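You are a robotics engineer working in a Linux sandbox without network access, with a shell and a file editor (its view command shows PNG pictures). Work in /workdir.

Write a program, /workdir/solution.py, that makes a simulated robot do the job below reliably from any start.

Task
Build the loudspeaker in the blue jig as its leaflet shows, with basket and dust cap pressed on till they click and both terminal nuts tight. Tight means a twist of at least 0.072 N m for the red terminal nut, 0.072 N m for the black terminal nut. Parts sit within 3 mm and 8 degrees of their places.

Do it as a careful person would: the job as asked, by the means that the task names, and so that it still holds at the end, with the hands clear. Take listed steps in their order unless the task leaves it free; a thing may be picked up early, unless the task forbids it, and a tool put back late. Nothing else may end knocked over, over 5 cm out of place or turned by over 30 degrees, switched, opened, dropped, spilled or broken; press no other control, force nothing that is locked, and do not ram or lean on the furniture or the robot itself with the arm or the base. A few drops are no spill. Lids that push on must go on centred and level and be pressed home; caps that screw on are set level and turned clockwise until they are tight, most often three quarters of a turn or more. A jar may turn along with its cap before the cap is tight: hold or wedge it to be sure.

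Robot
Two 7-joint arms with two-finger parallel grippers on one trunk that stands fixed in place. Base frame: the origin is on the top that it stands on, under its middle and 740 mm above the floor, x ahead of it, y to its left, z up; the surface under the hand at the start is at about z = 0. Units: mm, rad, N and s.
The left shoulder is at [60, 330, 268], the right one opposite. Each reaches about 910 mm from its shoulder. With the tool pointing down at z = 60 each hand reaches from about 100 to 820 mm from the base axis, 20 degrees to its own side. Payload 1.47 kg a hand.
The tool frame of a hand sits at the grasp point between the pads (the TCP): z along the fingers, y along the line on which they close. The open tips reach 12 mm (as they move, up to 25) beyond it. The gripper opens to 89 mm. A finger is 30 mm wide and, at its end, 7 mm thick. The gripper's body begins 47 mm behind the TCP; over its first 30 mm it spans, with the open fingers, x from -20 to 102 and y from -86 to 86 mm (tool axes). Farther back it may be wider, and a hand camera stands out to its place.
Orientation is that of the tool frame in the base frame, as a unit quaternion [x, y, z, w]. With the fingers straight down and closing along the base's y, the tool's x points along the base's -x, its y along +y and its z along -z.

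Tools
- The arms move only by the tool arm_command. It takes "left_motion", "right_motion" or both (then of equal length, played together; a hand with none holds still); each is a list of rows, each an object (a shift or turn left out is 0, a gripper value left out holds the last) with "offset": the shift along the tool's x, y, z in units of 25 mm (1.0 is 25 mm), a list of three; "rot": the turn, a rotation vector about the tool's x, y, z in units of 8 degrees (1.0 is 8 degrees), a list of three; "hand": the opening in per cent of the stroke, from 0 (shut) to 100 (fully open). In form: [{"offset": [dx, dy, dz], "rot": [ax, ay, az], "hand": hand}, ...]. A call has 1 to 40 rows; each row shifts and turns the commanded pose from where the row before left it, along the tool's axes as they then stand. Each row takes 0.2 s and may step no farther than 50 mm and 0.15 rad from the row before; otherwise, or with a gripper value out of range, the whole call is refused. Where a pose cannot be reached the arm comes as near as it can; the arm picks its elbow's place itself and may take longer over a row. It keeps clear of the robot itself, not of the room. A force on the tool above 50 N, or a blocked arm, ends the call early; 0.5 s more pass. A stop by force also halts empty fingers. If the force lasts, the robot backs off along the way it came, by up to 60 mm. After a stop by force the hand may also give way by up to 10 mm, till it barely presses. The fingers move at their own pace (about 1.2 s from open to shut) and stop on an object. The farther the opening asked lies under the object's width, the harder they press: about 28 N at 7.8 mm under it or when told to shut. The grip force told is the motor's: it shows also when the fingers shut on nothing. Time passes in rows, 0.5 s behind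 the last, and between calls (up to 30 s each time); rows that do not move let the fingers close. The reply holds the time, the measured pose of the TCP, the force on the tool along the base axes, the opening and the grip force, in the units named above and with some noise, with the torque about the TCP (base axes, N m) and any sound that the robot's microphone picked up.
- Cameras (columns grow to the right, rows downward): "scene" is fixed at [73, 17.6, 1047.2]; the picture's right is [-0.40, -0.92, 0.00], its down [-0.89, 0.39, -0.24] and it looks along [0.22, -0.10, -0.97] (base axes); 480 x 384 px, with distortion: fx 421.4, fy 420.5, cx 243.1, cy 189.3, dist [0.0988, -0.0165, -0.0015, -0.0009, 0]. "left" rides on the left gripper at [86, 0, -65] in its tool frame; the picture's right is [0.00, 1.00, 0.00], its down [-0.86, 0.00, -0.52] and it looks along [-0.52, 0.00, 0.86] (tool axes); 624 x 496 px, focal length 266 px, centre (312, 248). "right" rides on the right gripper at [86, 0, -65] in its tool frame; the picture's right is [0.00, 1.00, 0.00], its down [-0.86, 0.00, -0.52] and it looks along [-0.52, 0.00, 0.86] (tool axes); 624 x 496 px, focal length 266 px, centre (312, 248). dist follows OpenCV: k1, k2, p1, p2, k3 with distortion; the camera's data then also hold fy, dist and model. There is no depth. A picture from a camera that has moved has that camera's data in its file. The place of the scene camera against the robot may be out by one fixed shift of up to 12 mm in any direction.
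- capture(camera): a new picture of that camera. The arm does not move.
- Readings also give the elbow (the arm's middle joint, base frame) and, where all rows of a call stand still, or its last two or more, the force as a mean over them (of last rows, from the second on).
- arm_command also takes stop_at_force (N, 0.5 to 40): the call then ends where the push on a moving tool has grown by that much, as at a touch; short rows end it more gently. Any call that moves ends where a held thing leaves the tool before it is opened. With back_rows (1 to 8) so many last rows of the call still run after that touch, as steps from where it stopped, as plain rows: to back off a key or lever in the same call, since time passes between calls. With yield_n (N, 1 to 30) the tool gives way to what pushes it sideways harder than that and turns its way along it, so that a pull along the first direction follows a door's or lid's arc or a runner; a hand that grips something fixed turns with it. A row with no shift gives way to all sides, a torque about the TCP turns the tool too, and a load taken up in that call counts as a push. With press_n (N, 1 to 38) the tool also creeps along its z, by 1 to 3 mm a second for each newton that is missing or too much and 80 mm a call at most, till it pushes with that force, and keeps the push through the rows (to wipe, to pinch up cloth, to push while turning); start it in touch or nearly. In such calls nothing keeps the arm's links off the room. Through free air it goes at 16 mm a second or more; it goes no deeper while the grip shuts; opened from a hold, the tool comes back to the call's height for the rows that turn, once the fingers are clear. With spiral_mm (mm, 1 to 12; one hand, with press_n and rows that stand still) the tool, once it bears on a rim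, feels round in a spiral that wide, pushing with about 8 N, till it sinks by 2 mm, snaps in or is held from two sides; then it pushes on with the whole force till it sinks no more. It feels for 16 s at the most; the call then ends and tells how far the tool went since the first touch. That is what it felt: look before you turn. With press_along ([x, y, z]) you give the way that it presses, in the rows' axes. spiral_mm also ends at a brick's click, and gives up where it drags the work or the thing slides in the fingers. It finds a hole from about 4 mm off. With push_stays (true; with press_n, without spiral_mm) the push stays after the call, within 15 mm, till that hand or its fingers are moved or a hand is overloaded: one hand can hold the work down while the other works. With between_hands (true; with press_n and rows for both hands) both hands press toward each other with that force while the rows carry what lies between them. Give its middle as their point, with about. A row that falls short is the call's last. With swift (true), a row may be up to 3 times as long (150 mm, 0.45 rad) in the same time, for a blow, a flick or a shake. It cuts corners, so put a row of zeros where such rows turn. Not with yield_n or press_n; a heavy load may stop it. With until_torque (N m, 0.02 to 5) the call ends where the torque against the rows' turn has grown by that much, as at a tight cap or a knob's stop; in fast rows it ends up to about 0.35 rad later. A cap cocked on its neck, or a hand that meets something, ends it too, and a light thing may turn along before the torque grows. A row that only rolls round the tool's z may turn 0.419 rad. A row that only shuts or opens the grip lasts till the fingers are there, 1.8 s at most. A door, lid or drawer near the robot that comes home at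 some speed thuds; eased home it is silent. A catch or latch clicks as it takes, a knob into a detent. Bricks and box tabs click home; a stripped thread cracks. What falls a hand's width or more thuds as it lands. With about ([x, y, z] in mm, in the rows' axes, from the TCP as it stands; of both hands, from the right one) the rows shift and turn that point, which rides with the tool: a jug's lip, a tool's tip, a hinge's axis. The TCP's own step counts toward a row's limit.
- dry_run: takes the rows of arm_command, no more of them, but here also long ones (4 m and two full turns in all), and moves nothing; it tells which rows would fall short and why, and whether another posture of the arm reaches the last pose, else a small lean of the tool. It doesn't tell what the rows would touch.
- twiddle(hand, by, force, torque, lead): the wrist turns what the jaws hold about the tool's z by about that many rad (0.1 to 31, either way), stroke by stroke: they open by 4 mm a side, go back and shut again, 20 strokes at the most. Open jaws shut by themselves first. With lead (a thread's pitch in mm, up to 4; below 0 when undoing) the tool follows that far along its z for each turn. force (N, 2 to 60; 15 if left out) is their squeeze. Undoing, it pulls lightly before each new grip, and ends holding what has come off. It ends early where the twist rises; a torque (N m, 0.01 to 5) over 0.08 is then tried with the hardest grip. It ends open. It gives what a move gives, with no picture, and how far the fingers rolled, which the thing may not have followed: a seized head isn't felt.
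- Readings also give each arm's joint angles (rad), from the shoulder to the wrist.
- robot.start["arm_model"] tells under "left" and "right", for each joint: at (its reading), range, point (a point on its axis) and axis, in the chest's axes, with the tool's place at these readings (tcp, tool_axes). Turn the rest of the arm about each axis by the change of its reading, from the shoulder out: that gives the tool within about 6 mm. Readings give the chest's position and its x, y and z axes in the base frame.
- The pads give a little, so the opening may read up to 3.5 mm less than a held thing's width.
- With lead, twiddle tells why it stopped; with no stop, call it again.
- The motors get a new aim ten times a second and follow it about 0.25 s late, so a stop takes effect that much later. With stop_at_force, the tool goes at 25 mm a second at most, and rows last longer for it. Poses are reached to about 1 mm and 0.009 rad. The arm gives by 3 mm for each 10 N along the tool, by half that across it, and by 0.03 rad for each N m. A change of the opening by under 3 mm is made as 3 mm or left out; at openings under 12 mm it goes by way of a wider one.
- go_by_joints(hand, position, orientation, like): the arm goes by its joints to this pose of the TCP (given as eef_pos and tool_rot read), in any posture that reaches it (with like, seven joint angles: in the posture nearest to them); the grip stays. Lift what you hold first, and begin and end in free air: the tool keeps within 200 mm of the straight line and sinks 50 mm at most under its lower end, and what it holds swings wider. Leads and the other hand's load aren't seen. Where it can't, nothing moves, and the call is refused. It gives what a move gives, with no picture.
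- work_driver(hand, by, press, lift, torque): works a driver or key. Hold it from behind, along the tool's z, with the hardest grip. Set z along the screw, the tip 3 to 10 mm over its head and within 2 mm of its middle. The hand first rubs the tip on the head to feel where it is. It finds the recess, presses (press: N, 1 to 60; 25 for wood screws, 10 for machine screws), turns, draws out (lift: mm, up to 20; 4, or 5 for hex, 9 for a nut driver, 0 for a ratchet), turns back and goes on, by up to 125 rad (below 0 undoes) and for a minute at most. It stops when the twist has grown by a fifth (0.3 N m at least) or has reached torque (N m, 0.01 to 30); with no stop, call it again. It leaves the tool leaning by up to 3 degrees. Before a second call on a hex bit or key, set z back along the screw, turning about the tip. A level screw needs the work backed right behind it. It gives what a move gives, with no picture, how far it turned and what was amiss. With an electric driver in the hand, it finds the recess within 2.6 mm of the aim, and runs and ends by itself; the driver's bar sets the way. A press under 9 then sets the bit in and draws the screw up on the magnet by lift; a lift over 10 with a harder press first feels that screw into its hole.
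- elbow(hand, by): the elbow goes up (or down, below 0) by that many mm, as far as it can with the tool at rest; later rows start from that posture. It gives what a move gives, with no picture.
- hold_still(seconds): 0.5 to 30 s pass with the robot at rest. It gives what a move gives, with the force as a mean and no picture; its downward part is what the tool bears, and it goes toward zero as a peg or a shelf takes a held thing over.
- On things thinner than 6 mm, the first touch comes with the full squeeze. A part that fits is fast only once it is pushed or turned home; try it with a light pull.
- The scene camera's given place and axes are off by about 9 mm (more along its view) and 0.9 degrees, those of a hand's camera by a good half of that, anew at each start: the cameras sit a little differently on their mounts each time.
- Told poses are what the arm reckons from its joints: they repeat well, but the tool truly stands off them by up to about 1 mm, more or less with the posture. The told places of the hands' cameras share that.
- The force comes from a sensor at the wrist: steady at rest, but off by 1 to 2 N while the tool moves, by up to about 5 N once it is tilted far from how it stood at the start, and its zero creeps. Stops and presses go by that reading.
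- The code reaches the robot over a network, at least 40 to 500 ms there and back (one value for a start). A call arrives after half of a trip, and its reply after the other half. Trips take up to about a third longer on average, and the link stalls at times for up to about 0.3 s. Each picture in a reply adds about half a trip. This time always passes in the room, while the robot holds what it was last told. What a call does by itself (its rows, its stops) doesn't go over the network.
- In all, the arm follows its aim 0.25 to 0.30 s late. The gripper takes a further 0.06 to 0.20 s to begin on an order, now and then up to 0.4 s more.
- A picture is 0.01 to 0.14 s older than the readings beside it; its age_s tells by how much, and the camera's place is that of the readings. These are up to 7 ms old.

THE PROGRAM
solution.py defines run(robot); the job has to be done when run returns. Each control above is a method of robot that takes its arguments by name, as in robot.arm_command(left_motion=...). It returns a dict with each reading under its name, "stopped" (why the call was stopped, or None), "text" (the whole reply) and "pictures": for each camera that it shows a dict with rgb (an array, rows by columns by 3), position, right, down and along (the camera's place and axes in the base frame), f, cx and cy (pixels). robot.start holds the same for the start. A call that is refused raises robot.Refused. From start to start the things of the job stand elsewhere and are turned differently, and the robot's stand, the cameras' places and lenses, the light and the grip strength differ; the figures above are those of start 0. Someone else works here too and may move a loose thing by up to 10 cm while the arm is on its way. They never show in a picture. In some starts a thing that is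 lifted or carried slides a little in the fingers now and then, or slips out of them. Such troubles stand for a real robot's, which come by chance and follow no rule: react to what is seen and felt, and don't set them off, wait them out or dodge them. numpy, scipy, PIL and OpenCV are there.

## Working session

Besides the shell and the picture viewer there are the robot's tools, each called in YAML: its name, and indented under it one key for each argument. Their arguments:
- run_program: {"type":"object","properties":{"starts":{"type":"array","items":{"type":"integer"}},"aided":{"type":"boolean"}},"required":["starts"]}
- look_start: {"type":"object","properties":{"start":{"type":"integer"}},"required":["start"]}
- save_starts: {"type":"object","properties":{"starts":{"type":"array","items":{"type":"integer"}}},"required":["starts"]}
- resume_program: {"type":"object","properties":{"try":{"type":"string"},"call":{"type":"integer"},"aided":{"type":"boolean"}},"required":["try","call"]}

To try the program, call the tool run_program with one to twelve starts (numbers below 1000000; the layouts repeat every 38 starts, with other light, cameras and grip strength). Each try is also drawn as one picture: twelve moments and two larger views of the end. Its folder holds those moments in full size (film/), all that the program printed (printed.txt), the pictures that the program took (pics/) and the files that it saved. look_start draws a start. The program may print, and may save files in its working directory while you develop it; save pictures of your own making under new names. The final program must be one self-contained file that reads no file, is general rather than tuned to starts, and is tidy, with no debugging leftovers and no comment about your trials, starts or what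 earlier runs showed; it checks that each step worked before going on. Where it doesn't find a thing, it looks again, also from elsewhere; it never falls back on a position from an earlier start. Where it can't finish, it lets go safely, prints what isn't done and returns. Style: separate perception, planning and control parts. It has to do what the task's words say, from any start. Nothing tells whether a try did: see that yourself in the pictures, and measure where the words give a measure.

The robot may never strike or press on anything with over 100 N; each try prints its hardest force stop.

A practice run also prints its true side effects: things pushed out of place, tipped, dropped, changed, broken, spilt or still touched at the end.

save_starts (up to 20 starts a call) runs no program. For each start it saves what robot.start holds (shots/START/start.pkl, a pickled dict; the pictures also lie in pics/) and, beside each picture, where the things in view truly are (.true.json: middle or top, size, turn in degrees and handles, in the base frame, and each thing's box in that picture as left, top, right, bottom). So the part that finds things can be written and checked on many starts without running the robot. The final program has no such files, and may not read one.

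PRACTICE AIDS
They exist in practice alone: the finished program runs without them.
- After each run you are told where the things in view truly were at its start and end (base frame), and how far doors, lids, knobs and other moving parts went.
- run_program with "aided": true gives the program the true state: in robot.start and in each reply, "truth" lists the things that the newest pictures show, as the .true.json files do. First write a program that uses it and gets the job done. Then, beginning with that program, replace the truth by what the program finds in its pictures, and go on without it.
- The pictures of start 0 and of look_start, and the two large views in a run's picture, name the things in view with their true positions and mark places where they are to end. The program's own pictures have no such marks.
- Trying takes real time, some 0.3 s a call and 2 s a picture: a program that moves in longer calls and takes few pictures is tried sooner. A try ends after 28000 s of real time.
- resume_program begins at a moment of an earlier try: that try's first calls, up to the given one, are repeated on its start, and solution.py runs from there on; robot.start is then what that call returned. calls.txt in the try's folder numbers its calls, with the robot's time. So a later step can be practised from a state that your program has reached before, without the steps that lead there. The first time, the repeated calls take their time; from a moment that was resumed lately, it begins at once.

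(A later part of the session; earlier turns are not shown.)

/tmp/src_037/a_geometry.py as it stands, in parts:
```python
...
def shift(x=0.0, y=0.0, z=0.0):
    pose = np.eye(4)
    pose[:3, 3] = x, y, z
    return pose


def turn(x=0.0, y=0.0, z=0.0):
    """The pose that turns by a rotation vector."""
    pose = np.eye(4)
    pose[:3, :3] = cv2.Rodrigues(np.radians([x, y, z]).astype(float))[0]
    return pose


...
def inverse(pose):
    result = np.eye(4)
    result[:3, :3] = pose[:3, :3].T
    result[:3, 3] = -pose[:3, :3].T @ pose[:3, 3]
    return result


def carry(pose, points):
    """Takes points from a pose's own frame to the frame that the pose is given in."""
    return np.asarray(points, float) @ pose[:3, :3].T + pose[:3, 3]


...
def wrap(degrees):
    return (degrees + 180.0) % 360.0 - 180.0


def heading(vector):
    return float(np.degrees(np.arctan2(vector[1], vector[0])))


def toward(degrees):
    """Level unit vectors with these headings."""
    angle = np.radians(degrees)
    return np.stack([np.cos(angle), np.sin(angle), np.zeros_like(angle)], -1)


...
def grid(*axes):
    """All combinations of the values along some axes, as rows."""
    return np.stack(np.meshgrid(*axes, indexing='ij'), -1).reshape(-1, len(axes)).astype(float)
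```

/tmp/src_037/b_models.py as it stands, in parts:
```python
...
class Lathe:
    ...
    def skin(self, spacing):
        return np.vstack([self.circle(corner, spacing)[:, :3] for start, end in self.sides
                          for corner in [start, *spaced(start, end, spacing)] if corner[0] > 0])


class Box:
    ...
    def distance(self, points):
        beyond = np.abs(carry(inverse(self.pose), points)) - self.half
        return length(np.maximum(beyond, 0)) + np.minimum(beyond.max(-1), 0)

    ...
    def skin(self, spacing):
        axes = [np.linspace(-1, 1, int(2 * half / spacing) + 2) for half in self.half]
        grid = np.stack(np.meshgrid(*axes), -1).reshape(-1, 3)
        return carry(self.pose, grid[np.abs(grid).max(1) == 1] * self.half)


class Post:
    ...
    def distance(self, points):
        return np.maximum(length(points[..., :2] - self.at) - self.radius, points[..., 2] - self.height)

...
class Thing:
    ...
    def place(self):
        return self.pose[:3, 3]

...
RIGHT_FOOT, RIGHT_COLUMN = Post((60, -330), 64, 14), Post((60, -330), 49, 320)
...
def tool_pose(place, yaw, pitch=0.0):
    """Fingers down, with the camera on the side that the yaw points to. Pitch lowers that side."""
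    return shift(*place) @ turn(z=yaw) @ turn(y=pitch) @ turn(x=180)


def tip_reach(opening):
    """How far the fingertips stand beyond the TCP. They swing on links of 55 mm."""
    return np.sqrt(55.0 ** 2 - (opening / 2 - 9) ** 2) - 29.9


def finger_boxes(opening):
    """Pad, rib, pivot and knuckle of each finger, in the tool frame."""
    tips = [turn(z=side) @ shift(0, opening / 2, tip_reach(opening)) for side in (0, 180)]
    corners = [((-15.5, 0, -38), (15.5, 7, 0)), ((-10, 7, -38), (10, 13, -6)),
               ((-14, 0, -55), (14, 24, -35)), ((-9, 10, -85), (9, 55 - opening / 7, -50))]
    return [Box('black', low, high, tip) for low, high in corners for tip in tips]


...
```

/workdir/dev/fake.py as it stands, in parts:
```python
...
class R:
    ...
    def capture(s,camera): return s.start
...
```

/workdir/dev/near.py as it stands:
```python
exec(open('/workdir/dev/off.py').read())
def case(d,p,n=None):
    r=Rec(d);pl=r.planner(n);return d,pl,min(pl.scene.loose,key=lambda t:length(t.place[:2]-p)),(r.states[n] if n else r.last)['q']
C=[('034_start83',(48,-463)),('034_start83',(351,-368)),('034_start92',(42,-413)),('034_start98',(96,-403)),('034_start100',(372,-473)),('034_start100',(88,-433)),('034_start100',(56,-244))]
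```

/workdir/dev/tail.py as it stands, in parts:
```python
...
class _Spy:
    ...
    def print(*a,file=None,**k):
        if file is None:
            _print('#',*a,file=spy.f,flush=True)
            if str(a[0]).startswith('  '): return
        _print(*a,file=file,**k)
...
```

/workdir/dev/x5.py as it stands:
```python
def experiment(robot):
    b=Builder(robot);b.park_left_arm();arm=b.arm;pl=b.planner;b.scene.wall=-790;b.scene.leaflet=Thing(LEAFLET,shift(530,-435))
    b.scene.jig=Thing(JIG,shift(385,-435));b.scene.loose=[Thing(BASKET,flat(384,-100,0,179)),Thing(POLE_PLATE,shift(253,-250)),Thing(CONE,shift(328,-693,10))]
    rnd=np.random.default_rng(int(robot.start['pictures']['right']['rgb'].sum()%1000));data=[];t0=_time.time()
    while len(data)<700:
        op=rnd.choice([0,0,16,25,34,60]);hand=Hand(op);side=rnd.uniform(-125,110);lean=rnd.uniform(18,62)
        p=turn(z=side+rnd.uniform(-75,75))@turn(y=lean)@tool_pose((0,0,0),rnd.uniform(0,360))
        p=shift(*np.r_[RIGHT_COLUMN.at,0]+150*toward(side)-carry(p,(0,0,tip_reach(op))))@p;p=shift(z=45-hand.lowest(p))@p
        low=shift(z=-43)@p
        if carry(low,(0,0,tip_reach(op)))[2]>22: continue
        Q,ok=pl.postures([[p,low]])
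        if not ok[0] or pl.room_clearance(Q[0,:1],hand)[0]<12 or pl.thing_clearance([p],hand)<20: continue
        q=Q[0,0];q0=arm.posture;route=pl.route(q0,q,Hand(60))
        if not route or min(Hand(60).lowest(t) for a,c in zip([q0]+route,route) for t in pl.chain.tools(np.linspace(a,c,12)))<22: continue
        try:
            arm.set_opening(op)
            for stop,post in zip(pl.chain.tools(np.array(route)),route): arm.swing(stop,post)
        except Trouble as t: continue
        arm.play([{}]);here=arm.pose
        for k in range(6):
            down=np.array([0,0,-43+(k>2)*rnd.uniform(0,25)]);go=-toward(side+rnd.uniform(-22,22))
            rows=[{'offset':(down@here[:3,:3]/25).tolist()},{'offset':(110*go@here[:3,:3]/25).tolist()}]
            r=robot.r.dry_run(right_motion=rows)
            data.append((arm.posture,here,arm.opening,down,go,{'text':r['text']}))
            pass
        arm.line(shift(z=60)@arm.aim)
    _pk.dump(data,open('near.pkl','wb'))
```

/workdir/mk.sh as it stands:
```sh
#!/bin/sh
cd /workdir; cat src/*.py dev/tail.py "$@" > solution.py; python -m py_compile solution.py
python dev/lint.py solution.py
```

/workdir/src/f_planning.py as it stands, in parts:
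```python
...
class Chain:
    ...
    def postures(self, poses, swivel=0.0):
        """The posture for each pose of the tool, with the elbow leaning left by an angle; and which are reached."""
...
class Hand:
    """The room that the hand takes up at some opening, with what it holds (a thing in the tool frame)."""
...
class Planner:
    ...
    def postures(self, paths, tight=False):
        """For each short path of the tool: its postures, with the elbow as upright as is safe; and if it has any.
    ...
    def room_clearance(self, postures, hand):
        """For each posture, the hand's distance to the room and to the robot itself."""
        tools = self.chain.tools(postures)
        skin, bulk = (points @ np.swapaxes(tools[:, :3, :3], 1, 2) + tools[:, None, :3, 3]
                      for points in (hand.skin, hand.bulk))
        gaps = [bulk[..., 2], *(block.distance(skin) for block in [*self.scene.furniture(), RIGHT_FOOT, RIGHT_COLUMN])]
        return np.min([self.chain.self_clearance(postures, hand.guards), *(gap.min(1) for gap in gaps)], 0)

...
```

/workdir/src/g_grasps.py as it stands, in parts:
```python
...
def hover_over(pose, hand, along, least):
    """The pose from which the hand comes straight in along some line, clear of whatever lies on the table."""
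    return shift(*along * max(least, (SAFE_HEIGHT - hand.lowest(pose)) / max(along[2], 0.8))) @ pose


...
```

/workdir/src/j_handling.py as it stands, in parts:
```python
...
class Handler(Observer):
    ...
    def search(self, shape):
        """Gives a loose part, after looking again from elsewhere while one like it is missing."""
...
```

```bash
cd /workdir && sed -i "s#s/'offset': //; #s/'offset': //; s/'head pan[^']*',? ?//; #" lg && ./lg 038_start103 331 346 260; echo; ./lg 038_start104 290 305 260; grep -m1 -B1 "50 N" runs/038_start104/log.txt | cut -c1-900
```

```text
331 ac {(1,{'hand': 0.0})} -> 653.9 [307.2,-116.0,111.4] [-0.1,-0.9,-0.5] [0.04,-0.05,0.0] 20.9 28.2 []
332 ac {(30,{'rot': [0.0,0.0,1.125],[0.0,0.0,0.001]}),'until_torque': 0.06,'press_n': 3} -> 661.8 [306.7,-115.6,108.9] [-2.8,-0.5,3.6] [0.04,-0.04,0.02] 20.9 28.0 []
#   stroke 270 [-0.7  0.8  3.  -0.1 -0.  89.7] [-2.8 -0.5  3.6] 0.02 False 
333 ac {(1,{'hand': 28.121})} -> 663.8 [306.7,-115.6,108.9] [-0.1,-0.1,-0.6] [0.02,-0.02,0.01] 24.7 0.1 []
334 ac {(1,{[0.001,-0.001,-0.56],})} -> 665.0 [307.7,-116.4,122.2] [0.0,-0.3,-0.7] [0.05,-0.02,0.02] 24.7 0.1 []
335 ac {(1,{'hand': 30.934})} -> 666.3 [307.6,-116.3,122.0] [-0.1,-0.3,-0.9] [0.04,-0.03,0.02] 27.6 0.0 []
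336 gj {'position': [307.37,-116.42,125.9],} -> 672.4 [307.0,-116.3,125.7] [-0.2,-0.2,-0.7] [0.03,-0.04,0.01] 27.6 0.0 []
337 ac {(1,{[0.0,-0.0,0.604],}),'stop_at_force': 5.0} -> 674.0 [307.3,-116.2,110.9] [-0.1,-0.2,-0.6] [0.02,-0.05,0.01] 27.6 0.0 []
338 ac {(1,{'hand': 0.0})} -> 675.6 [307.3,-116.4,110.9] [-0.1,-1.0,-0.5] [0.02,-0.04,0.01] 20.9 27.7 []
339 ac {(30,{'rot': [0.0,0.0,1.125],[0.0,0.0,0.001]}),'until_torque': 0.06} -> 683.4 [306.9,-116.7,110.4] [-1.4,-3.2,-0.1] [-0.03,-0.1,0.03] 20.9 28.1 []
#   stroke 270 [-0.5 -0.3  4.5 -0.1  0.5 89.8] [-1.4 -3.2 -0.1] 0.03 False 
340 ac {(1,{'hand': 28.121})} -> 684.8 [306.9,-116.0,110.7] [-0.1,0.1,-0.5] [-0.01,-0.04,0.01] 24.7 0.0 []
341 ac {(1,{[0.003,0.004,-0.56],})} -> 686.0 [307.2,-116.1,125.1] [-0.4,-0.3,-0.8] [0.04,-0.09,0.01] 24.7 0.1 []
342 ac {(1,{'hand': 30.934})} -> 687.9 [307.1,-116.1,124.7] [-0.2,-0.1,-0.7] [0.03,-0.05,0.0] 27.6 0.0 []
343 gj {'position': [307.37,-116.42,125.9],} -> 693.8 [307.6,-116.1,125.7] [-0.3,-0.1,-0.6] [0.03,-0.06,0.01] 27.6 0.1 []
344 ac {(1,{[0.0,-0.0,0.628],}),'stop_at_force': 5.0} -> 695.5 [307.6,-116.3,110.7] [-0.2,-0.1,-0.5] [0.01,-0.04,0.02] 27.6 0.1 []
345 ac {(1,{'hand': 0.0})} -> 697.0 [307.6,-116.3,110.8] [0.0,0.0,-0.3] [0.01,-0.01,0.02] 20.9 28.1 []
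346 ac {(30,{'rot': [0.0,0.0,1.125],[0.0,0.0,0.001]}),'until_torque': 0.06} -> 704.6 [307.3,-116.4,109.5] [-0.1,-0.1,-0.6] [0.11,0.03,0.02] 37.7 23.5 ['heard: thud']
#   stroke 270 [-0.1  0.   3.6  0.1 -0.1 90.1] [-0.1 -0.1 -0.6] 0.02 False thud

290 ac {(1,{'hand': 0.0})} -> 458.6 [307.0,-117.1,111.7] [-0.6,0.2,-0.3] [-0.01,-0.07,0.0] 20.5 27.8 []
291 ac {(30,{'rot': [0.0,0.0,1.125],[0.0,0.0,0.001]}),'until_torque': 0.06,'press_n': 3} -> 466.1 [307.3,-116.7,109.8] [-3.5,1.2,2.9] [0.09,-0.12,0.02] 20.5 27.8 []
#   stroke 270 [-0.1  0.5  3.3  0.  -0.4 90. ] [-3.5  1.2  2.9] 0.02 False 
292 ac {(1,{'hand': 28.121})} -> 467.5 [307.2,-116.8,109.8] [-0.8,0.1,-0.4] [-0.01,-0.1,0.0] 24.4 0.1 []
293 ac {(1,{[-0.002,-0.003,-0.56],})} -> 468.4 [306.8,-117.2,122.3] [-0.8,0.2,-0.6] [-0.01,-0.1,0.0] 24.4 0.1 []
294 ac {(1,{'hand': 30.934})} -> 469.7 [306.9,-117.2,122.3] [-0.6,0.1,-0.6] [0.0,-0.08,0.0] 27.6 0.0 []
295 gj {'position': [307.35,-117.19,126.54],} -> 475.3 [307.4,-117.3,126.3] [-0.8,0.3,-0.5] [-0.03,-0.09,0.0] 27.6 0.0 []
296 ac {(1,{[0.0,-0.0,0.622],}),'stop_at_force': 5.0} -> 476.6 [307.5,-117.3,111.4] [-0.6,0.0,-0.3] [0.02,-0.09,0.0] 27.6 0.0 []
297 ac {(1,{'hand': 0.0})} -> 478.0 [307.4,-117.3,111.2] [-0.7,-0.1,-0.4] [0.01,-0.08,0.0] 20.5 27.8 []
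298 ac {(30,{'rot': [0.0,0.0,1.125],[0.0,0.0,0.001]}),'until_torque': 0.06} -> 485.1 [307.2,-116.5,111.0] [-1.4,0.3,-0.2] [0.0,-0.06,-0.02] 20.5 27.7 []
#   stroke 270 [-0.2  0.7  4.5 -0.3 -0.  90.1] [-1.4  0.3 -0.2] -0.02 False 
299 ac {(1,{'hand': 28.121})} -> 486.1 [307.3,-116.5,111.0] [-0.7,0.3,-0.4] [-0.03,-0.08,0.0] 24.4 0.1 []
300 ac {(1,{[0.002,-0.001,-0.56],})} -> 487.0 [307.2,-116.9,125.2] [-0.8,0.3,-0.6] [-0.03,-0.1,0.0] 24.4 0.0 []
301 ac {(1,{'hand': 30.934})} -> 488.3 [307.2,-117.0,125.0] [-0.7,0.4,-0.6] [-0.04,-0.09,0.0] 27.6 0.1 []
302 gj {'position': [307.35,-117.19,126.54],} -> 493.8 [307.3,-117.4,126.7] [-0.8,0.3,-0.6] [-0.04,-0.1,0.0] 27.6 0.1 []
303 ac {(1,{[0.0,-0.0,0.646],}),'stop_at_force': 5.0} -> 495.1 [307.6,-116.9,110.7] [-0.9,0.3,-0.4] [-0.03,-0.12,0.0] 27.6 0.0 []
304 ac {(1,{'hand': 0.0})} -> 496.4 [307.6,-116.8,110.7] [-0.8,0.1,-0.2] [-0.02,-0.13,0.0] 20.5 28.2 []
305 ac {(30,{'rot': [0.0,0.0,1.125],[0.0,0.0,0.001]}),'until_torque': 0.06} -> 498.4 [305.9,-115.7,110.9] [-0.7,0.3,-0.6] [-0.03,-0.07,0.0] 0.0 21.8 ['heard: thud','stops so far: 1,the hardest at 50 N','stopped in row 8: the force on the tool passed its limit 
#   stroke 270 [ -1.5   1.5   4.4   0.1   0.4 -54.2] [-0.7  0.3 -0.6] 0.0 True thud
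304 arm_command {'right_motion': (1, {'hand': 0.0})} -> 496.4 [307.6, -116.8, 110.7] [-0.8, 0.1, -0.2] [-0.02, -0.13, 0.0] 20.5 28.2 [0.07, -0.361, 0.668, 2.702, 0.325, 0.756, -2.937] ["right joints allow a turn about the tool's z of: [6.109, -0.175]"]
305 arm_command {'right_motion': (30, {'rot': [0.0, 0.0, 1.125], 'offset': [0.0, 0.0, 0.001]}), 'until_torque': 0.06} -> 498.4 [305.9, -115.7, 110.9] [-0.7, 0.3, -0.6] [-0.03, -0.07, 0.0] 0.0 21.8 [-0.11, -0.426, 0.855, 2.693, 0.463, 0.794, -2.098] ["right joints allow a turn about the tool's z of: [5.236, -1.047]", 'heard: thud', 'stops so far: 1, the hardest at 50 N', 'stopped in row 8 (right hand): the force on the tool passed its limit at 50 N (the readings are from after the stop); the commanded pose is now the measured one']
```

```bash
cd /workdir && cat > /tmp/s.py <<'EOF'
import glob,re,numpy as np
for f in sorted(glob.glob('runs/0[23][148]_*/log.txt')):
    L=[l for l in open(f) if l[0]=='#'];T=''.join(L);slip='S' if re.search('left the tool|do not hold',T) else '-';slide='s' if 'has slid' in T else '-';o=[]
    for c in ('red','black'):
        m=re.search(r'built %s nut \[([^\]]*)\].*\n((#   stroke.*\n)+)'%c,T)
        if m:
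            S=[[float(x) for x in re.findall(r'-?\d+\.?\d*',l)] for l in m[2].strip().split('\n')];S=np.array(S)
            o.append(f"{float(m[1].split()[2]):.1f} n{len(S)} z{S[0,3]:.1f} F{np.hypot(S[:,7],S[:,8]).max():.0f}{'!' if 'missed the '+c in T else ''}")
    if o: print(f[5:8],f.split('start')[1][:-8],slip+slide,' | '.join(o),end='\n')
EOF
python /tmp/s.py | paste - - ; for d in 034_start101 031_start84; do n=$(grep -B3 -m1 'fingers missed' runs/$d/log.txt | grep -o '^[0-9]*' | tail -1); ./lg $d $((n-7)) $((n)) 200; done; ls runs/038_start104/film; python -c "
import cv2;im=cv2.imread('runs/038_start104/film.png');print(im.shape);cv2.imwrite('v/a.jpg',cv2.resize(im,None,fx=.6,fy=.6,interpolation=cv2.INTER_AREA))"
```

```text
028 39 -s 0.9 n8 z2.5 F3 | 1.0 n9 z3.7 F1	028 51 Ss 0.6 n8 z3.6 F3 | 0.7 n9 z3.4 F4
028 77 -- 0.5 n8 z0.1 F3 | 0.8 n9 z0.7 F3	028 78 S- 0.8 n8 z1.5 F3 | 0.9 n8 z2.6 F3
028 79 -- 1.3 n9 z3.5 F3 | 1.2 n8 z2.4 F3	028 80 -s 0.8 n8 z4.1 F2 | 0.8 n9 z4.0 F2
028 81 Ss 0.9 n8 z1.8 F1 | 0.8 n9 z1.9 F2	031 83 S- 1.0 n8 z1.6 F5 | 1.2 n8 z-1.4 F5
031 84 S- 0.6 n8 z0.6 F4 | 0.6 n1 z-1.3 F2!	031 85 S- 0.9 n8 z3.0 F4 | 0.7 n9 z3.7 F2
031 86 S- 0.8 n8 z2.5 F2 | 0.8 n8 z2.8 F3	031 87 Ss 0.9 n8 z3.5 F1 | 0.9 n9 z3.1 F2
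031 90 -- 0.5 n8 z2.7 F3 | -0.1 n8 z2.2 F4	031 91 -- 0.5 n8 z2.9 F2 | 1.0 n8 z2.6 F2
034 100 -- 1.1 n8 z4.5 F4 | 0.8 n8 z4.0 F1	034 101 -- 1.0 n8 z4.7 F1 | 0.9 n1 z2.2 F1!
034 83 -- 0.8 n8 z3.4 F2 | 0.8 n8 z2.3 F3	034 92 Ss 0.2 n8 z3.6 F2 | 0.1 n8 z3.8 F3
034 93 -- 0.6 n8 z4.4 F2 | 0.9 n9 z5.1 F2	034 94 -- 0.5 n8 z4.5 F1 | 0.9 n8 z3.6 F1
034 96 S- 0.7 n8 z3.1 F2 | 0.3 n9 z3.1 F1	034 97 -- 0.4 n8 z3.8 F2 | 1.0 n8 z4.4 F2
034 98 -- 1.2 n8 z4.8 F3	034 99 -- 1.0 n8 z3.4 F2 | 0.8 n8 z1.1 F2
038 100 S- 0.4 n8 z4.1 F2 | 0.8 n8 z3.1 F2	038 102 -- 0.7 n8 z4.5 F2 | 1.4 n8 z4.5 F1
038 103 S- 0.8 n3 z3.0 F3!	038 104 -- 1.0 n3 z3.3 F4!
038 105 -- 1.2 n8 z4.6 F3 | 0.9 n8 z4.5 F2	038 106 -- 0.3 n8 z4.3 F2 | 0.4 n8 z3.1 F1
038 83 -- -0.9 n8 z0.9 F6 | -0.8 n8 z1.5 F5	038 92 S- 0.6 n8 z3.9 F2 | 0.3 n8 z4.1 F2
038 98 S- 0.8 n9 z3.8 F2	
477 ac {(1,{'hand': 0.0})} -> 859.1 [306.1,-452.5,111.8] [0.3,0.0,-0.3] [0.0,0.06,-0.01] 20.5 28.0 []
478 ac {(30,{'rot': [0.0,0.0,1.125],[0.0,0.0,0.001]}),'until_torque': 0.06,'press_n': 3} -> 867.0 [305.8,-452.9,108.5] [-0.7,0.2,0.5] [0.0,0.07,-0.01] 20.5 27.8 []
#   stroke 270 [-0.8 -0.4  2.2  0.  -0.2 89.8] [-0.7  0.2  0.5] -0.01 False 
479 ac {(1,{'hand': 28.121})} -> 868.1 [306.7,-452.2,108.4] [0.5,0.0,-0.5] [0.01,0.05,-0.01] 24.3 0.0 []
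480 ac {(1,{[-0.001,0.001,-0.56],})} -> 869.1 [306.2,-452.2,122.2] [0.0,0.4,-0.7] [-0.03,0.01,-0.02] 24.3 0.0 []
481 ac {(1,{'hand': 30.934})} -> 870.5 [306.3,-452.3,122.1] [0.2,0.1,-0.6] [-0.01,0.03,-0.01] 27.7 0.0 []
482 gj {'position': [306.58,-452.48,126.27],} -> 876.1 [306.5,-452.5,126.6] [0.2,0.1,-0.7] [-0.01,0.02,-0.01] 27.7 0.2 []
483 ac {(1,{[0.0,-0.0,0.601],}),'stop_at_force': 5.0} -> 877.4 [306.4,-452.5,111.0] [0.2,-0.1,-0.5] [0.04,0.02,0.0] 27.7 0.0 []
484 ac {(1,{'hand': 0.0})} -> 878.7 [306.4,-452.7,111.7] [-0.3,-0.1,0.6] [0.0,0.05,-0.01] 0.0 22.9 ['stopped in row 1: the held thing left the tool']
# Trouble: the fingers missed the black nut.
480 ac {(1,{'hand': 0.0})} -> 880.0 [304.2,-253.1,111.8] [-0.4,-0.5,0.2] [0.07,-0.02,0.02] 20.9 27.9 []
481 ac {(30,{'rot': [0.0,0.0,1.125],[0.0,0.0,0.001]}),'until_torque': 0.06,'press_n': 3} -> 887.6 [304.0,-253.7,108.8] [-1.6,-0.3,2.3] [0.07,-0.05,0.02] 20.5 27.8 []
#   stroke 270 [-0.8 -0.5 -1.3  0.2  0.  89.8] [-1.6 -0.3  2.3] 0.02 False 
482 ac {(1,{'hand': 28.121})} -> 888.8 [304.0,-253.6,108.6] [-0.6,-0.5,0.0] [0.07,-0.09,0.01] 24.3 0.1 []
483 ac {(1,{[0.001,0.001,-0.56],})} -> 889.8 [304.6,-252.8,122.7] [-0.5,-0.6,0.0] [0.08,-0.05,0.0] 24.3 0.1 []
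484 ac {(1,{'hand': 30.934})} -> 890.7 [304.7,-252.8,122.6] [-0.6,-0.4,-0.1] [0.06,-0.08,0.0] 27.7 0.0 []
485 gj {'position': [304.77,-253.24,130.09],} -> 896.3 [304.7,-253.1,130.5] [-0.7,-0.7,0.0] [0.11,-0.09,0.0] 27.7 0.1 []
486 ac {(1,{[0.0,-0.0,0.755],}),'stop_at_force': 5.0} -> 897.8 [304.8,-252.9,111.4] [-0.5,-0.5,0.4] [0.07,-0.07,0.0] 27.7 0.0 []
487 ac {(1,{'hand': 0.0})} -> 899.2 [304.8,-252.9,111.5] [-0.3,-0.7,0.8] [0.07,-0.06,0.0] 0.0 22.1 ['stopped in row 1: the held thing left the tool']
# Trouble: the fingers missed the black nut.
00_0s.png
01_39s.png
02_78s.png
03_134s.png
04_188s.png
05_264s.png
06_367s.png
07_511s.png
08_719s.png
09_844s.png
10_989s.png
11_1104s.png
(1000, 1280, 3)
```

```bash
cd /workdir && for d in 034_start93 034_start96 038_start103 038_start104; do echo $d; grep -B1 "until_torque" runs/$d/log.txt | grep -v '^--' | head -6 | sed -E 's/^([0-9]+).*-> ([0-9.]+) .* (\[[-0-9., ]*\]) \[.*/\1 \2 \3/'; done; sed -n '303,307p' runs/038_start104/calls.txt | cut -c1-160; cat > dev/x7.py <<'EOF'


def experiment(robot):
    def show(r): print(r['t'],r['right_eef_pos'],r['right_contact_force'],r['right_torque'],r['right_width'],r.get('heard'),r['stopped'])
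    show(robot.start)
    show(robot.arm_command(right_motion=[{'rot': [0, 0, 270 / 30 / 8], 'offset': [0, 0, 1.0 / 30 / 25]}] * 30,until_torque=0.06))
    robot.capture(camera='right')
EOF
./mk.sh dev/x7.py
```

```text
034_start93
359 665.2 [0.035, -0.372, 0.702, 2.698, 0.344, 0.766, -2.951]
360 674.1 [-0.559, -0.897, 1.257, 2.632, 0.963, 1.126, 1.293]
366 687.3 [0.038, -0.37, 0.696, 2.697, 0.344, 0.766, -2.953]
367 696.1 [-0.628, -1.059, 1.285, 2.613, 1.065, 1.269, 1.216]
373 709.3 [0.04, -0.368, 0.696, 2.7, 0.342, 0.761, -2.95]
374 718.2 [-0.628, -1.058, 1.286, 2.615, 1.068, 1.264, 1.213]
034_start96
436 835.0 [0.051, -0.374, 0.689, 2.702, 0.344, 0.763, -2.955]
437 842.0 [-0.553, -0.887, 1.258, 2.637, 0.962, 1.115, 1.297]
443 855.2 [0.037, -0.372, 0.702, 2.702, 0.349, 0.763, -2.957]
444 862.6 [-0.625, -1.059, 1.281, 2.62, 1.068, 1.267, 1.208]
450 875.5 [0.051, -0.368, 0.688, 2.705, 0.344, 0.756, -2.951]
451 882.7 [-0.623, -1.054, 1.285, 2.618, 1.066, 1.26, 1.216]
038_start103
331 653.9 [0.042, -0.367, 0.698, 2.697, 0.337, 0.763, -2.944]
332 661.8 [-0.557, -0.887, 1.262, 2.632, 0.96, 1.117, 1.3]
338 675.6 [0.044, -0.37, 0.696, 2.702, 0.344, 0.757, -2.951]
339 683.4 [-0.632, -1.061, 1.286, 2.611, 1.065, 1.272, 1.216]
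345 697.0 [0.049, -0.365, 0.689, 2.7, 0.34, 0.756, -2.948]
346 704.6 [-0.628, -1.052, 1.286, 2.616, 1.072, 1.262, 1.208]
038_start104
290 458.6 [0.059, -0.367, 0.679, 2.698, 0.326, 0.764, -2.941]
291 466.1 [-0.545, -0.873, 1.248, 2.641, 0.953, 1.103, 1.297]
297 478.0 [0.056, -0.368, 0.681, 2.702, 0.333, 0.761, -2.943]
298 485.1 [-0.62, -1.051, 1.281, 2.618, 1.061, 1.257, 1.215]
304 496.4 [0.07, -0.361, 0.668, 2.702, 0.325, 0.756, -2.937]
305 498.4 [-0.11, -0.426, 0.855, 2.693, 0.463, 0.794, -2.098]
303 495.1 s arm_command
304 496.4 s arm_command
305 498.4 s arm_command
306 499.7 s arm_command
307 500.5 s arm_command
```

resume_program:
  try: "038_start104"
  call: 304

```text
start 104: the program ran to its end; ended at 499 s after 2 calls; force stops 1, the hardest at 50 N; side effects: none; picture: runs/039_start104/film.png
truly, at the start (base frame, mm): pole plate middle [221.0, 208.0, 11.0], turned 63.0 degrees; copper ring middle [244.0, 116.0, 3.0], turned 34.0 degrees; ring magnet middle [446.0, 140.0, 6.0], turned 157.0 degrees; top plate middle [163.0, -49.0, 6.0], turned 118.0 degrees; red terminal collar middle [474.0, -164.0, 4.0], turned 64.0 degrees; black terminal collar middle [317.0, 39.0, 4.0], turned 39.0 degrees; yellow spider middle [356.0, -253.0, 4.0], turned -94.0 degrees; speaker cone middle [254.0, -382.0, 24.0], turned -35.0 degrees; gasket segment middle [166.0, -157.0, 5.0], turned -167.0 degrees; gasket segment middle [615.0, -456.0, 5.0], turned 171.0 degrees; gasket segment middle [405.0, -436.0, 5.0], turned -82.0 degrees; gasket segment middle [257.0, -300.0, 5.0], turned 133.0 degrees; speaker basket middle [426.0, -12.0, 29.0], turned -3.0 degrees; red terminal nut middle [249.0, -84.0, 6.0], turned -119.0 degrees; black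 terminal nut middle [618.0, -374.0, 6.0], turned 99.0 degrees; dust cap middle [250.0, -137.0, 7.0], turned 67.0 degrees
truly, at the end (base frame, mm): pole plate middle [498.0, -224.0, 11.0], turned -173.0 degrees; copper ring middle [540.0, -300.0, 4.0], turned -154.0 degrees; ring magnet middle [526.0, -259.0, 9.0], turned 52.0 degrees; top plate middle [477.0, 140.0, 55.0], turned 168.0 degrees; red terminal collar middle [479.0, 227.0, 17.0], turned 137.0 degrees; black terminal collar middle [532.0, -118.0, 9.0], turned 170.0 degrees; yellow spider middle [356.0, -253.0, 4.0], turned -94.0 degrees; speaker cone middle [254.0, -382.0, 24.0], turned -35.0 degrees; gasket segment middle [166.0, -157.0, 5.0], turned -167.0 degrees; gasket segment middle [615.0, -456.0, 5.0], turned 171.0 degrees; gasket segment middle [405.0, -436.0, 5.0], turned -82.0 degrees; gasket segment middle [257.0, -300.0, 5.0], turned 133.0 degrees; speaker basket middle [481.0, 157.0, 26.0], turned -14.0 degrees; red terminal nut middle [480.0, 228.0, 7.0], turned -45.0 degrees; black terminal nut middle [618.0, -374.0, 6.0], turned 99.0 degrees; dust cap middle [250.0, -137.0, 7.0], turned 67.0 degrees
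496.4 [307.5, -116.8, 110.7] [-0.8, 0.1, -0.2] [-0.02, -0.13, 0.0] 20.5 None None
498.4 [306.0, -115.6, 110.8] [-0.7, 0.3, -0.6] [-0.03, -0.07, 0.0] 0.0 thud stopped in row 8 (right hand): the force on the tool passed its limit at 50 N (the readings are from after the stop); the commanded pose is now the measured one
cpu 1
```

```bash
cd /workdir && cat > dev/x7.py <<'EOF'


def experiment(robot):
    def show(r): print(r['t'],r['right_eef_pos'],r['right_contact_force'],r['right_torque'],r['right_width'],r.get('heard'),r['stopped'])
    ims=[robot.capture(camera='right')['pictures']['right']['rgb']]
    for i in range(11):
        show(robot.arm_command(right_motion=[{'rot': [0, 0, 270 / 30 / 8], 'offset': [0, 0, 1.0 / 30 / 25]}] * (1 if i<9 else 8)))
        ims.append(robot.capture(camera='right')['pictures']['right']['rgb'])
    ims=[i[::-1,::-1,::-1][170:400,172:452] for i in ims]
    cv2.imwrite('seq.jpg',np.vstack([np.hstack(ims[i:i+4]) for i in (0,4,8)]))
EOF
./mk.sh dev/x7.py
```

```text
(no output)
```

resume_program:
  try: "038_start104"
  call: 304

```text
start 104: the program ran to its end; ended at 511 s after 23 calls; force stops 0; side effects: dr nut red is still touched; picture: runs/040_start104/film.png
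truly, at the start (base frame, mm): pole plate middle [221.0, 208.0, 11.0], turned 63.0 degrees; copper ring middle [244.0, 116.0, 3.0], turned 34.0 degrees; ring magnet middle [446.0, 140.0, 6.0], turned 157.0 degrees; top plate middle [163.0, -49.0, 6.0], turned 118.0 degrees; red terminal collar middle [474.0, -164.0, 4.0], turned 64.0 degrees; black terminal collar middle [317.0, 39.0, 4.0], turned 39.0 degrees; yellow spider middle [356.0, -253.0, 4.0], turned -94.0 degrees; speaker cone middle [254.0, -382.0, 24.0], turned -35.0 degrees; gasket segment middle [166.0, -157.0, 5.0], turned -167.0 degrees; gasket segment middle [615.0, -456.0, 5.0], turned 171.0 degrees; gasket segment middle [405.0, -436.0, 5.0], turned -82.0 degrees; gasket segment middle [257.0, -300.0, 5.0], turned 133.0 degrees; speaker basket middle [426.0, -12.0, 29.0], turned -3.0 degrees; red terminal nut middle [249.0, -84.0, 6.0], turned -119.0 degrees; black terminal nut middle [618.0, -374.0, 6.0], turned 99.0 degrees; dust cap middle [250.0, -137.0, 7.0], turned 67.0 degrees
truly, at the end (base frame, mm): pole plate middle [385.0, -135.0, 17.0], turned 19.0 degrees; copper ring middle [386.0, -135.0, 17.0], turned 6.0 degrees; ring magnet middle [386.0, -135.0, 17.0], turned 159.0 degrees; top plate middle [386.0, -136.0, 26.0], turned 88.0 degrees; red terminal collar middle [308.0, -117.0, 72.0], turned 140.0 degrees; black terminal collar middle [308.0, -153.0, 71.0], turned -27.0 degrees; yellow spider middle [356.0, -253.0, 4.0], turned -94.0 degrees; speaker cone middle [254.0, -382.0, 24.0], turned -35.0 degrees; gasket segment middle [166.0, -157.0, 5.0], turned -167.0 degrees; gasket segment middle [615.0, -456.0, 5.0], turned 171.0 degrees; gasket segment middle [405.0,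 -436.0, 5.0], turned -82.0 degrees; gasket segment middle [257.0, -300.0, 5.0], turned 133.0 degrees; speaker basket middle [373.0, -136.0, 57.0], turned -90.0 degrees; red terminal nut middle [308.0, -118.0, 85.0], turned 166.0 degrees; black terminal nut middle [618.0, -374.0, 6.0], turned 99.0 degrees; dust cap middle [250.0, -137.0, 7.0], turned 67.0 degrees
497.4 [307.5, -116.8, 110.7] [-0.5, 0.4, -0.2] [-0.03, -0.11, 0.01] 20.5 None None
498.4 [307.5, -117.0, 110.7] [-0.6, 0.3, -0.5] [-0.02, -0.06, 0.0] 20.5 None None
499.4 [307.5, -116.9, 110.7] [-0.7, 0.2, -0.6] [-0.01, -0.08, 0.02] 20.5 None None
500.4 [307.5, -117.0, 110.7] [-1.0, 0.4, -0.4] [-0.02, -0.08, 0.01] 20.5 None None
501.4 [307.4, -116.9, 110.6] [-0.8, 0.3, -0.2] [-0.04, -0.08, 0.01] 20.5 None None
502.4 [307.3, -117.0, 110.6] [-0.9, 0.4, -0.3] [-0.01, -0.1, 0.0] 20.5 None None
503.5 [307.3, -117.0, 110.6] [-0.8, 0.3, -0.3] [-0.04, -0.09, 0.0] 20.5 None None
504.5 [307.3, -117.1, 110.6] [-1.2, 0.4, -0.3] [0.0, -0.07, 0.01] 20.5 None None
505.5 [307.2, -117.0, 110.6] [-1.1, 0.2, -0.5] [-0.01, -0.1, 0.0] 20.5 None None
507.9 [306.9, -116.8, 110.5] [-1.6, 0.5, -0.4] [-0.03, -0.15, -0.01] 20.5 None None
510.3 [306.9, -117.1, 110.4] [-1.5, 0.5, -0.6] [-0.02, -0.11, -0.01] 20.5 None None
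cpu 1
```

View /workdir/runs/040_start104/seq.jpg

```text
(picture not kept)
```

```bash
cd /workdir && cat > dev/x7.py <<'EOF'


def experiment(robot):
    def show(r): print(r['t'],r['right_eef_pos'],r['right_contact_force'],r['right_torque'],r['right_width'],r.get('heard'),r['stopped'])
    home=np.array(robot.start['right_eef_pos'])
    for i in range(160):
        s=(1,-1)[i%2];n=30 if i else 29
        r=robot.arm_command(right_motion=[{'rot': [0, 0, s*270 / n / 8], 'offset': [0, 0, s*1.0 / n / 25]}] * n,until_torque=0.2)
        if i%40<2 or r['stopped'] or r.get('heard'): print(i,end=' ');show(r)
        if r.get('heard') or r['right_width']<18: break
EOF
./mk.sh dev/x7.py
```

```text
(no output)
```

resume_program:
  try: "038_start104"
  call: 304

```text
start 104: the program ran to its end; ended at 1561 s after 160 calls; force stops 0; side effects: dr nut red is still touched; picture: runs/041_start104/film.png
truly, at the start (base frame, mm): pole plate middle [221.0, 208.0, 11.0], turned 63.0 degrees; copper ring middle [244.0, 116.0, 3.0], turned 34.0 degrees; ring magnet middle [446.0, 140.0, 6.0], turned 157.0 degrees; top plate middle [163.0, -49.0, 6.0], turned 118.0 degrees; red terminal collar middle [474.0, -164.0, 4.0], turned 64.0 degrees; black terminal collar middle [317.0, 39.0, 4.0], turned 39.0 degrees; yellow spider middle [356.0, -253.0, 4.0], turned -94.0 degrees; speaker cone middle [254.0, -382.0, 24.0], turned -35.0 degrees; gasket segment middle [166.0, -157.0, 5.0], turned -167.0 degrees; gasket segment middle [615.0, -456.0, 5.0], turned 171.0 degrees; gasket segment middle [405.0, -436.0, 5.0], turned -82.0 degrees; gasket segment middle [257.0, -300.0, 5.0], turned 133.0 degrees; speaker basket middle [426.0, -12.0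, 29.0], turned -3.0 degrees; red terminal nut middle [249.0, -84.0, 6.0], turned -119.0 degrees; black terminal nut middle [618.0, -374.0, 6.0], turned 99.0 degrees; dust cap middle [250.0, -137.0, 7.0], turned 67.0 degrees
truly, at the end (base frame, mm): pole plate middle [385.0, -135.0, 17.0], turned 23.0 degrees; ring magnet middle [385.0, -135.0, 17.0], turned 155.0 degrees; top plate middle [384.0, -134.0, 26.0], turned 88.0 degrees; red terminal collar middle [306.0, -117.0, 71.0], turned 139.0 degrees; black terminal collar middle [307.0, -154.0, 72.0], turned -24.0 degrees; yellow spider middle [356.0, -253.0, 4.0], turned -94.0 degrees; speaker cone middle [254.0, -382.0, 24.0], turned -35.0 degrees; gasket segment middle [166.0, -157.0, 5.0], turned -167.0 degrees; gasket segment middle [615.0, -456.0, 5.0], turned 171.0 degrees; gasket segment middle [405.0, -436.0, 5.0], turned -82.0 degrees; gasket segment middle [257.0, -300.0, 5.0], turned 133.0 degrees; speaker basket middle [372.0, -135.0, 57.0], turned -89.0 degrees; red terminal nut middle [306.0, -117.0, 85.0], turned 30.0 degrees; black terminal nut middle [618.0, -374.0, 6.0], turned 99.0 degrees; dust cap middle [250.0, -137.0, 7.0], turned 67.0 degrees; loudspeaker leaflet middle [631.0, -104.0, 133.0], turned -92.0 degrees
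0 502.8 [307.1, -117.0, 110.3] [-2.0, 1.0, 0.0] [-0.02, -0.09, 0.0] 20.5 None None
1 509.4 [307.2, -117.3, 110.2] [-0.8, 0.3, -0.6] [-0.05, -0.1, -0.01] 20.5 None None
40 768.6 [307.8, -116.8, 110.1] [-1.3, 0.2, -0.5] [0.03, -0.04, -0.01] 20.5 None None
41 775.4 [307.6, -117.3, 110.2] [-1.2, -0.3, -0.6] [0.05, -0.06, -0.02] 20.5 None None
80 1036.1 [306.8, -117.0, 110.4] [-1.0, 0.1, -0.8] [0.09, 0.04, -0.01] 20.5 None None
81 1042.8 [307.0, -117.0, 110.2] [-1.0, -0.5, -0.8] [0.05, -0.11, 0.01] 20.5 None None
120 1301.8 [306.9, -117.2, 110.1] [-1.1, 0.5, -0.2] [-0.02, -0.06, 0.0] 20.5 None None
121 1308.4 [307.5, -117.6, 110.1] [-0.9, 0.1, 0.0] [-0.01, -0.11, 0.02] 20.5 None None
cpu 2
```

```bash
cd /workdir; ./pr 038_start107 130 | grep -E -A14 -m1 -e '--- red nut'; ./pr 038_start107 130 | grep -E 'prepared|found red nut'; echo; ./pr 038_start98 200 | grep -E -A22 -m1 -e '--- black nut'; echo; for s in 83 92 100 105 106; do ./pr 038_start$s 150 | grep -E -A2 '^drag.*\[\[' | grep -v '^--' | cut -c1-110 | paste - - - | sed 's/drag//g; s/found//; s/segment//; s/\t/|/g'; done
```

```text
--- red nut 589.8 341
locate red nut [0.3 0.2 0] [163.9 -307.2 -0.1] 0.97
down red nut lean 25 20.5 20.3 False [-0.3 -0.2 0.3 0.2 0.2 0]
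grip [-2.6 0.2 1.2] 0.91
load 20.3 [0.8 -0.1 -0.4] 0.3
aside [351 -304 31.] 0 [-0.3 0.4 -0.6 0.3 -0.1 -0.2]
either way [0 0.6 0.96] [180 0.98 0.79]
locate red nut [2.6 1.4 0.6] [344.6 -307.6 0.6] 0.96
down red nut lean 0 20.5 20.3 True [-0.4 0.4 -0.6 0.3 0 0.2]
grip [-0.8 0.2 0] 0.83
load 20.3 [-0.8 0.2 0] 0.6
seat [0.3 0.5 5.7 -0.1 -0.1 0] [0.3 -0.2 -0.7] True False
seat [-0.7 -0.2 4.5 0 -0.3 0] [0.2 0.3 0.1] True False
seat [0.9 -0.3 0.6 -0.1 -0.1 0] [0.2 0.3 0] True False
basket [1.5 0.4 29 -0.1 -0.6 0.5] 0.77
found red nut [164 -307 0] 0 0.91
prepared [] 0.9 [0.1 -0.9 0.1] [1.9 -5 1.4 0 -0.2 0.6]
found red nut [386 322 13.] 90 0.84
found red nut [389 320 0.] 0 0.7
found red nut [387 323 12.] 89 0.8
found red nut [391 317 0.] 0 0.65
found red nut [389 320 0.] 0 0.75
found red nut [387 324 12.] 90 0.81
found red nut [388 320 0.] 0 0.79
found red nut [386 323 12.] 89 0.81
found red nut [390 318 0.] 0 0.64

--- black nut 821.4 508
locate black nut [0.2 0.1 0.3] [97 -403.1 0.3] 0.94
Drawing the black nut into the open.
Trouble: the hand fell short.
found black nut [97 -403 0.] 0 0.85
--- black nut 868.9 534
either way [0 0 0.87] [180 1.21 0.88]
locate black nut [0.2 0.4 0] [97.1 -402.4 0] 0.87
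Drawing the black nut into the open.
drag [42 -74.] [[-0.3, 0.7, 0.6], [-0.9, 0.0, -0.5]] [-0.2 0.2 -1.3 0.1 0 0.2] [-0.3 0.2 3.8]
drag [42.6 -72.9 -2.9 -0.1 -0.1 0.1] [-0.4 0.4 -0.2] None
found black nut [95 -403 0] 0 0.97
either way [0 0.1 0.91] [180 1.25 0.9]
locate black nut [0.2 0.1 0.1] [95.2 -402.6 0.1] 0.91
Drawing the black nut into the open.
Trouble: the hand fell short.
found black nut [95 -403 0] 0 0.95
--- black nut 978.8 584
either way [0 0.28 0.91] [180 1.2 0.79]
locate black nut [0.2 0.6 0.3] [95.2 -402.1 0.3] 0.91
Drawing the black nut into the open.
Trouble: the hand fell short.
found black nut [95 -402 0.] 0 0.85

 [125 0.] [[0.0, 1.0, -0.0], [-0.9, 0.0, -0.5]] [0.7 0.2 0.1 0 0.3 0.1] [-0.5 -0.8 4.4]| [123 -1 -0.2 -0.1 0.3 -0.1] [-1.9 -0.3 3.9] None| gasket  [168 -459 0] 0 0.82
 [80 29.] [[-0.4, 0.9, 0.0], [-0.5, -0.2, -0.8]] [0.6 0.5 -0.3 0.1 0.1 -0.1] [-1.3 -0.6 3.7]| [52.7 19.1 -0.1 0 0.1 0.1] [-0.6 -1.1 3.9] stopped in row 17 (right hand): the force on the tool changed | gasket  [215 -440 0] 0 0.81
 [10 54.] [[0.5, -0.7, 0.5], [-0.2, -0.6, -0.7]] [-0.3 -0.5 -1.5 0.1 -0.1 -0.1] [0.1 0 2.4]| [9.7 53.6 -2.4 0.1 -0.1 -0.1] [0.3 -0.1 0.6] None| red collar [330 -514 0] 0 0.96
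 [63 -108.] [[0.0, -1.0, -0.0], [0.9, 0.0, -0.5]] [-0.1 -0.2 -0.6 0.1 -0.3 -0.1] [-1.8 -0.8 4.8]| [62.7 -106.8 -0.4 0.2 -0.1 0] [-2.9 1.3 5.6] None|REFUSED go_by_joints it  no way there; nothing moved
 [62 108.] [[-0.5, -0.6, 0.7], [-0.4, -0.5, -0.7]] [-0.1 -0.2 -1.3 -0.1 0 0.1] [0 0.3 3.4]| [62.2 109.6 -2.3 0 0 0.1] [0.2 0.7 -0.9] None| gasket  [84 -203 0.] 0 0.89
 [-117 43.] [[1.0, 0.0, 0.0], [0.0, -0.5, -0.8]] [0.1 0.2 0 0 0 -0.1] [-1.1 0.1 2.7]| [-118.6 41.8 -1] [-0.1 -0.3 -0.1] None| gasket  [409 -534 0] 0 0.88
 [125 0.] [[0.8, 0.1, -0.5], [-0.5, -0.1, -0.8]] [0.9 0.2 -1.7 0 0.1 0.1] [-1.4 2.3 3.4]| [55.9 0.2 -1.5 0 0.1 0.1] [-1 2.3 3.7] stopped in row 16 (right hand): the force on the tool changed by a| gasket  [198 -397 0] 0 0.9
 [117 43.] [[-0.2, 0.9, -0.4], [-0.3, -0.4, -0.8]] [-0.4 1 -1.2 0 0.1 0.1] [-0.1 0.5 4.1]| [117.1 42.6 -1.5 0 0.1 0.1] [0.1 1.4 0.3] None| gasket  [14 -169 0] 0 0.91
 [42 35.] [[-0.5, 0.9, 0.0], [-0.6, -0.3, -0.7]] [-0.2 0.1 -0.4 0 0.1 -0.2] [-0.9 1.5 4.8]| [41.6 35.6 -1.3 0 0 -0.2] [-0.3 1.8 0.3] None| gasket  [19 -164 0] 0 0.9
 [80 29.] [[-0.0, 0.9, -0.4], [-0.4, -0.3, -0.8]] [0.3 1.1 -0.7 0.1 0.1 -0.3] [1.2 1.6 3.5]| [78.7 29.8 -1.5 0.1 0.2 -0.3] [-0.2 1.8 -0.1] None| gasket  [39 -156 0] 0 0.81
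 [80 29.] [[-0.3, 0.9, -0.3], [-0.2, -0.3, -0.9]] [-0.5 0.2 -0.8 0.1 0.1 0.1] [0 -0.1 3.8]| [79.5 29.4 -2.2 0.1 0.1 0.1] [0.2 1.3 0] None| gasket  [63 -147 0] 0 0.86
 [55 0.] [[0.8, 0.3, -0.5], [-0.5, -0.2, -0.8]] [-0.1 0.6 -1.7 -0.1 0 -0.1] [-1.1 1 3.2]| [54.8 0.3 -3 -0.1 0 -0.1] [-0.4 2.2 -0.1] None| gasket  [158 -68 0] 0 0.91
 [28 10.] [[1.0, 0.0, 0.0], [0.0, -0.5, -0.8]] [-0.2 1.2 -0.1] [0.9 0.4 3.8]| [27.5 11.1 -0.2 0 0.2 0] [-0.3 0.6 3.4] None| gasket  [185 -58 0] 0 0.81
```

```bash
cd /workdir && grep -B2 "hand fell short" runs/038_start98/log.txt | head -3 | cut -c1-700; cat > /tmp/c.py <<'EOF'
exec(open('/workdir/dev/near.py').read())
d,pl,t,q=case(*C[3]);hand=Hand(0);F=finger_boxes(0)[:4];skin=t.skin()[::3]
R=[];paths=[]
for side,lean,spin in grid(range(-180,30,10),(22,32,42,52,62),range(0,360,45)):
    p=turn(z=side)@turn(y=lean)@tool_pose((0,0,0),spin);tips=carry(p,grid((-15,15),(-7,7),[tip_reach(0)]));edge=tips[tips[:,2]<tips[:,2].min()+.5].mean(0)
    for az in range(0,360,30):
        rs=np.arange(8,32.);u=toward(float(az));P=shift(*t.place+[0,0,5]-edge)@p
        g=np.min([b.distance(carry(inverse(P),skin-rs[:,None,None]*u)) for b in F],0)
        i=np.flatnonzero(g.min(1)<1.5)
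        if not len(i) or i[-1]==len(rs)-1: continue
        i=i[-1]+1;c=skin[g[i].argmin()];P=shift(*rs[i]*u)@P
        R.append((side,lean,spin,az,rs[i],heading(t.place-c)));paths.append((hover_over(P,hand,-P[:3,2],40),P))
Q,ok=pl.postures(paths,True);R=np.array(R)[ok];Q=Q[ok];rc=np.array([pl.room_clearance(x,hand).min() for x in Q]);out=heading(t.place[:2]-RIGHT_COLUMN.at);print('outward',out,len(R))
for a in range(-180,180,20):
    s=np.flatnonzero((abs(wrap(R[:,5]-a))<=10)&(rc>-3))
    if len(s): j=s[rc[s].argmax()];print(a,len(s),(rc[s]>4).sum(),R[j],rc[j].round(1))
EOF
python /tmp/c.py
```

```text
519 arm_command {'right_motion': (4, {'offset': [-0.0, -0.049, 0.999], 'rot': [0.0, 0.0, 0.0]}), 'stop_at_force': 5.0} -> 850.3 [127.5, -408.5, 47.5] [-0.5, 0.4, 0.2] [-0.04, -0.06, 0.03] 0.0 22.9 [1.154, 0.171, -1.529, 2.824, -0.051, 1.192, -1.808] ["right hand out of reach, approached as far as the arm can: row 4 (row 4: the arm would meet the robot's body; short by 15.0 mm and 0.0 rad)", "right joints allow a turn about the tool's z of: [6.109, -0.524]"]
520 arm_command {'right_motion': (1, {'offset': [-0.019, -0.039, 0.584], 'rot': [0.019, -0.01, -0.019]}), 'stop_at_force': 5.0} -> 851.1 [127.7, -408.5, 47.5] [-0.4, 0.4, 0.2] [-0.04, -0.05, 0.04] 0.0 22.9 [1.155, 0.171, -1.529, 2.824, -0.051, 1.192, -1.808] ["right hand out of reach, approached as far as the arm can: row 1 (row 1: the arm would meet the robot's body; short by 15.0 mm and 0.0 rad)", "right joints allow a turn about the tool's z of: [6.109, -0.524]"]
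# Trouble: the hand fell short.
outward -63.407129701771716 1266
-180 155 54 [ 10.  32. 270. 330.  30. 170.] 16.2
-160 44 3 [  10.   42.  270.    0.   21. -170.] 6.2
0 7 2 [-30.  32. 270. 210.  27.  10.] 4.0
20 24 8 [-160.   42.   90.  240.   27.   30.] 9.1
40 42 18 [-10.  32. 270. 240.  28.  50.] 14.5
80 75 33 [-30.  32.  90. 270.  31.  70.] 22.4
100 34 15 [-10.  32. 270. 270.  28.  90.] 19.9
120 66 36 [  0.  32. 270. 300.  31. 110.] 22.4
140 47 34 [-10.  32. 270. 300.  31. 130.] 22.4
160 204 98 [-30.  32.  90. 300.  28. 150.] 19.7
```

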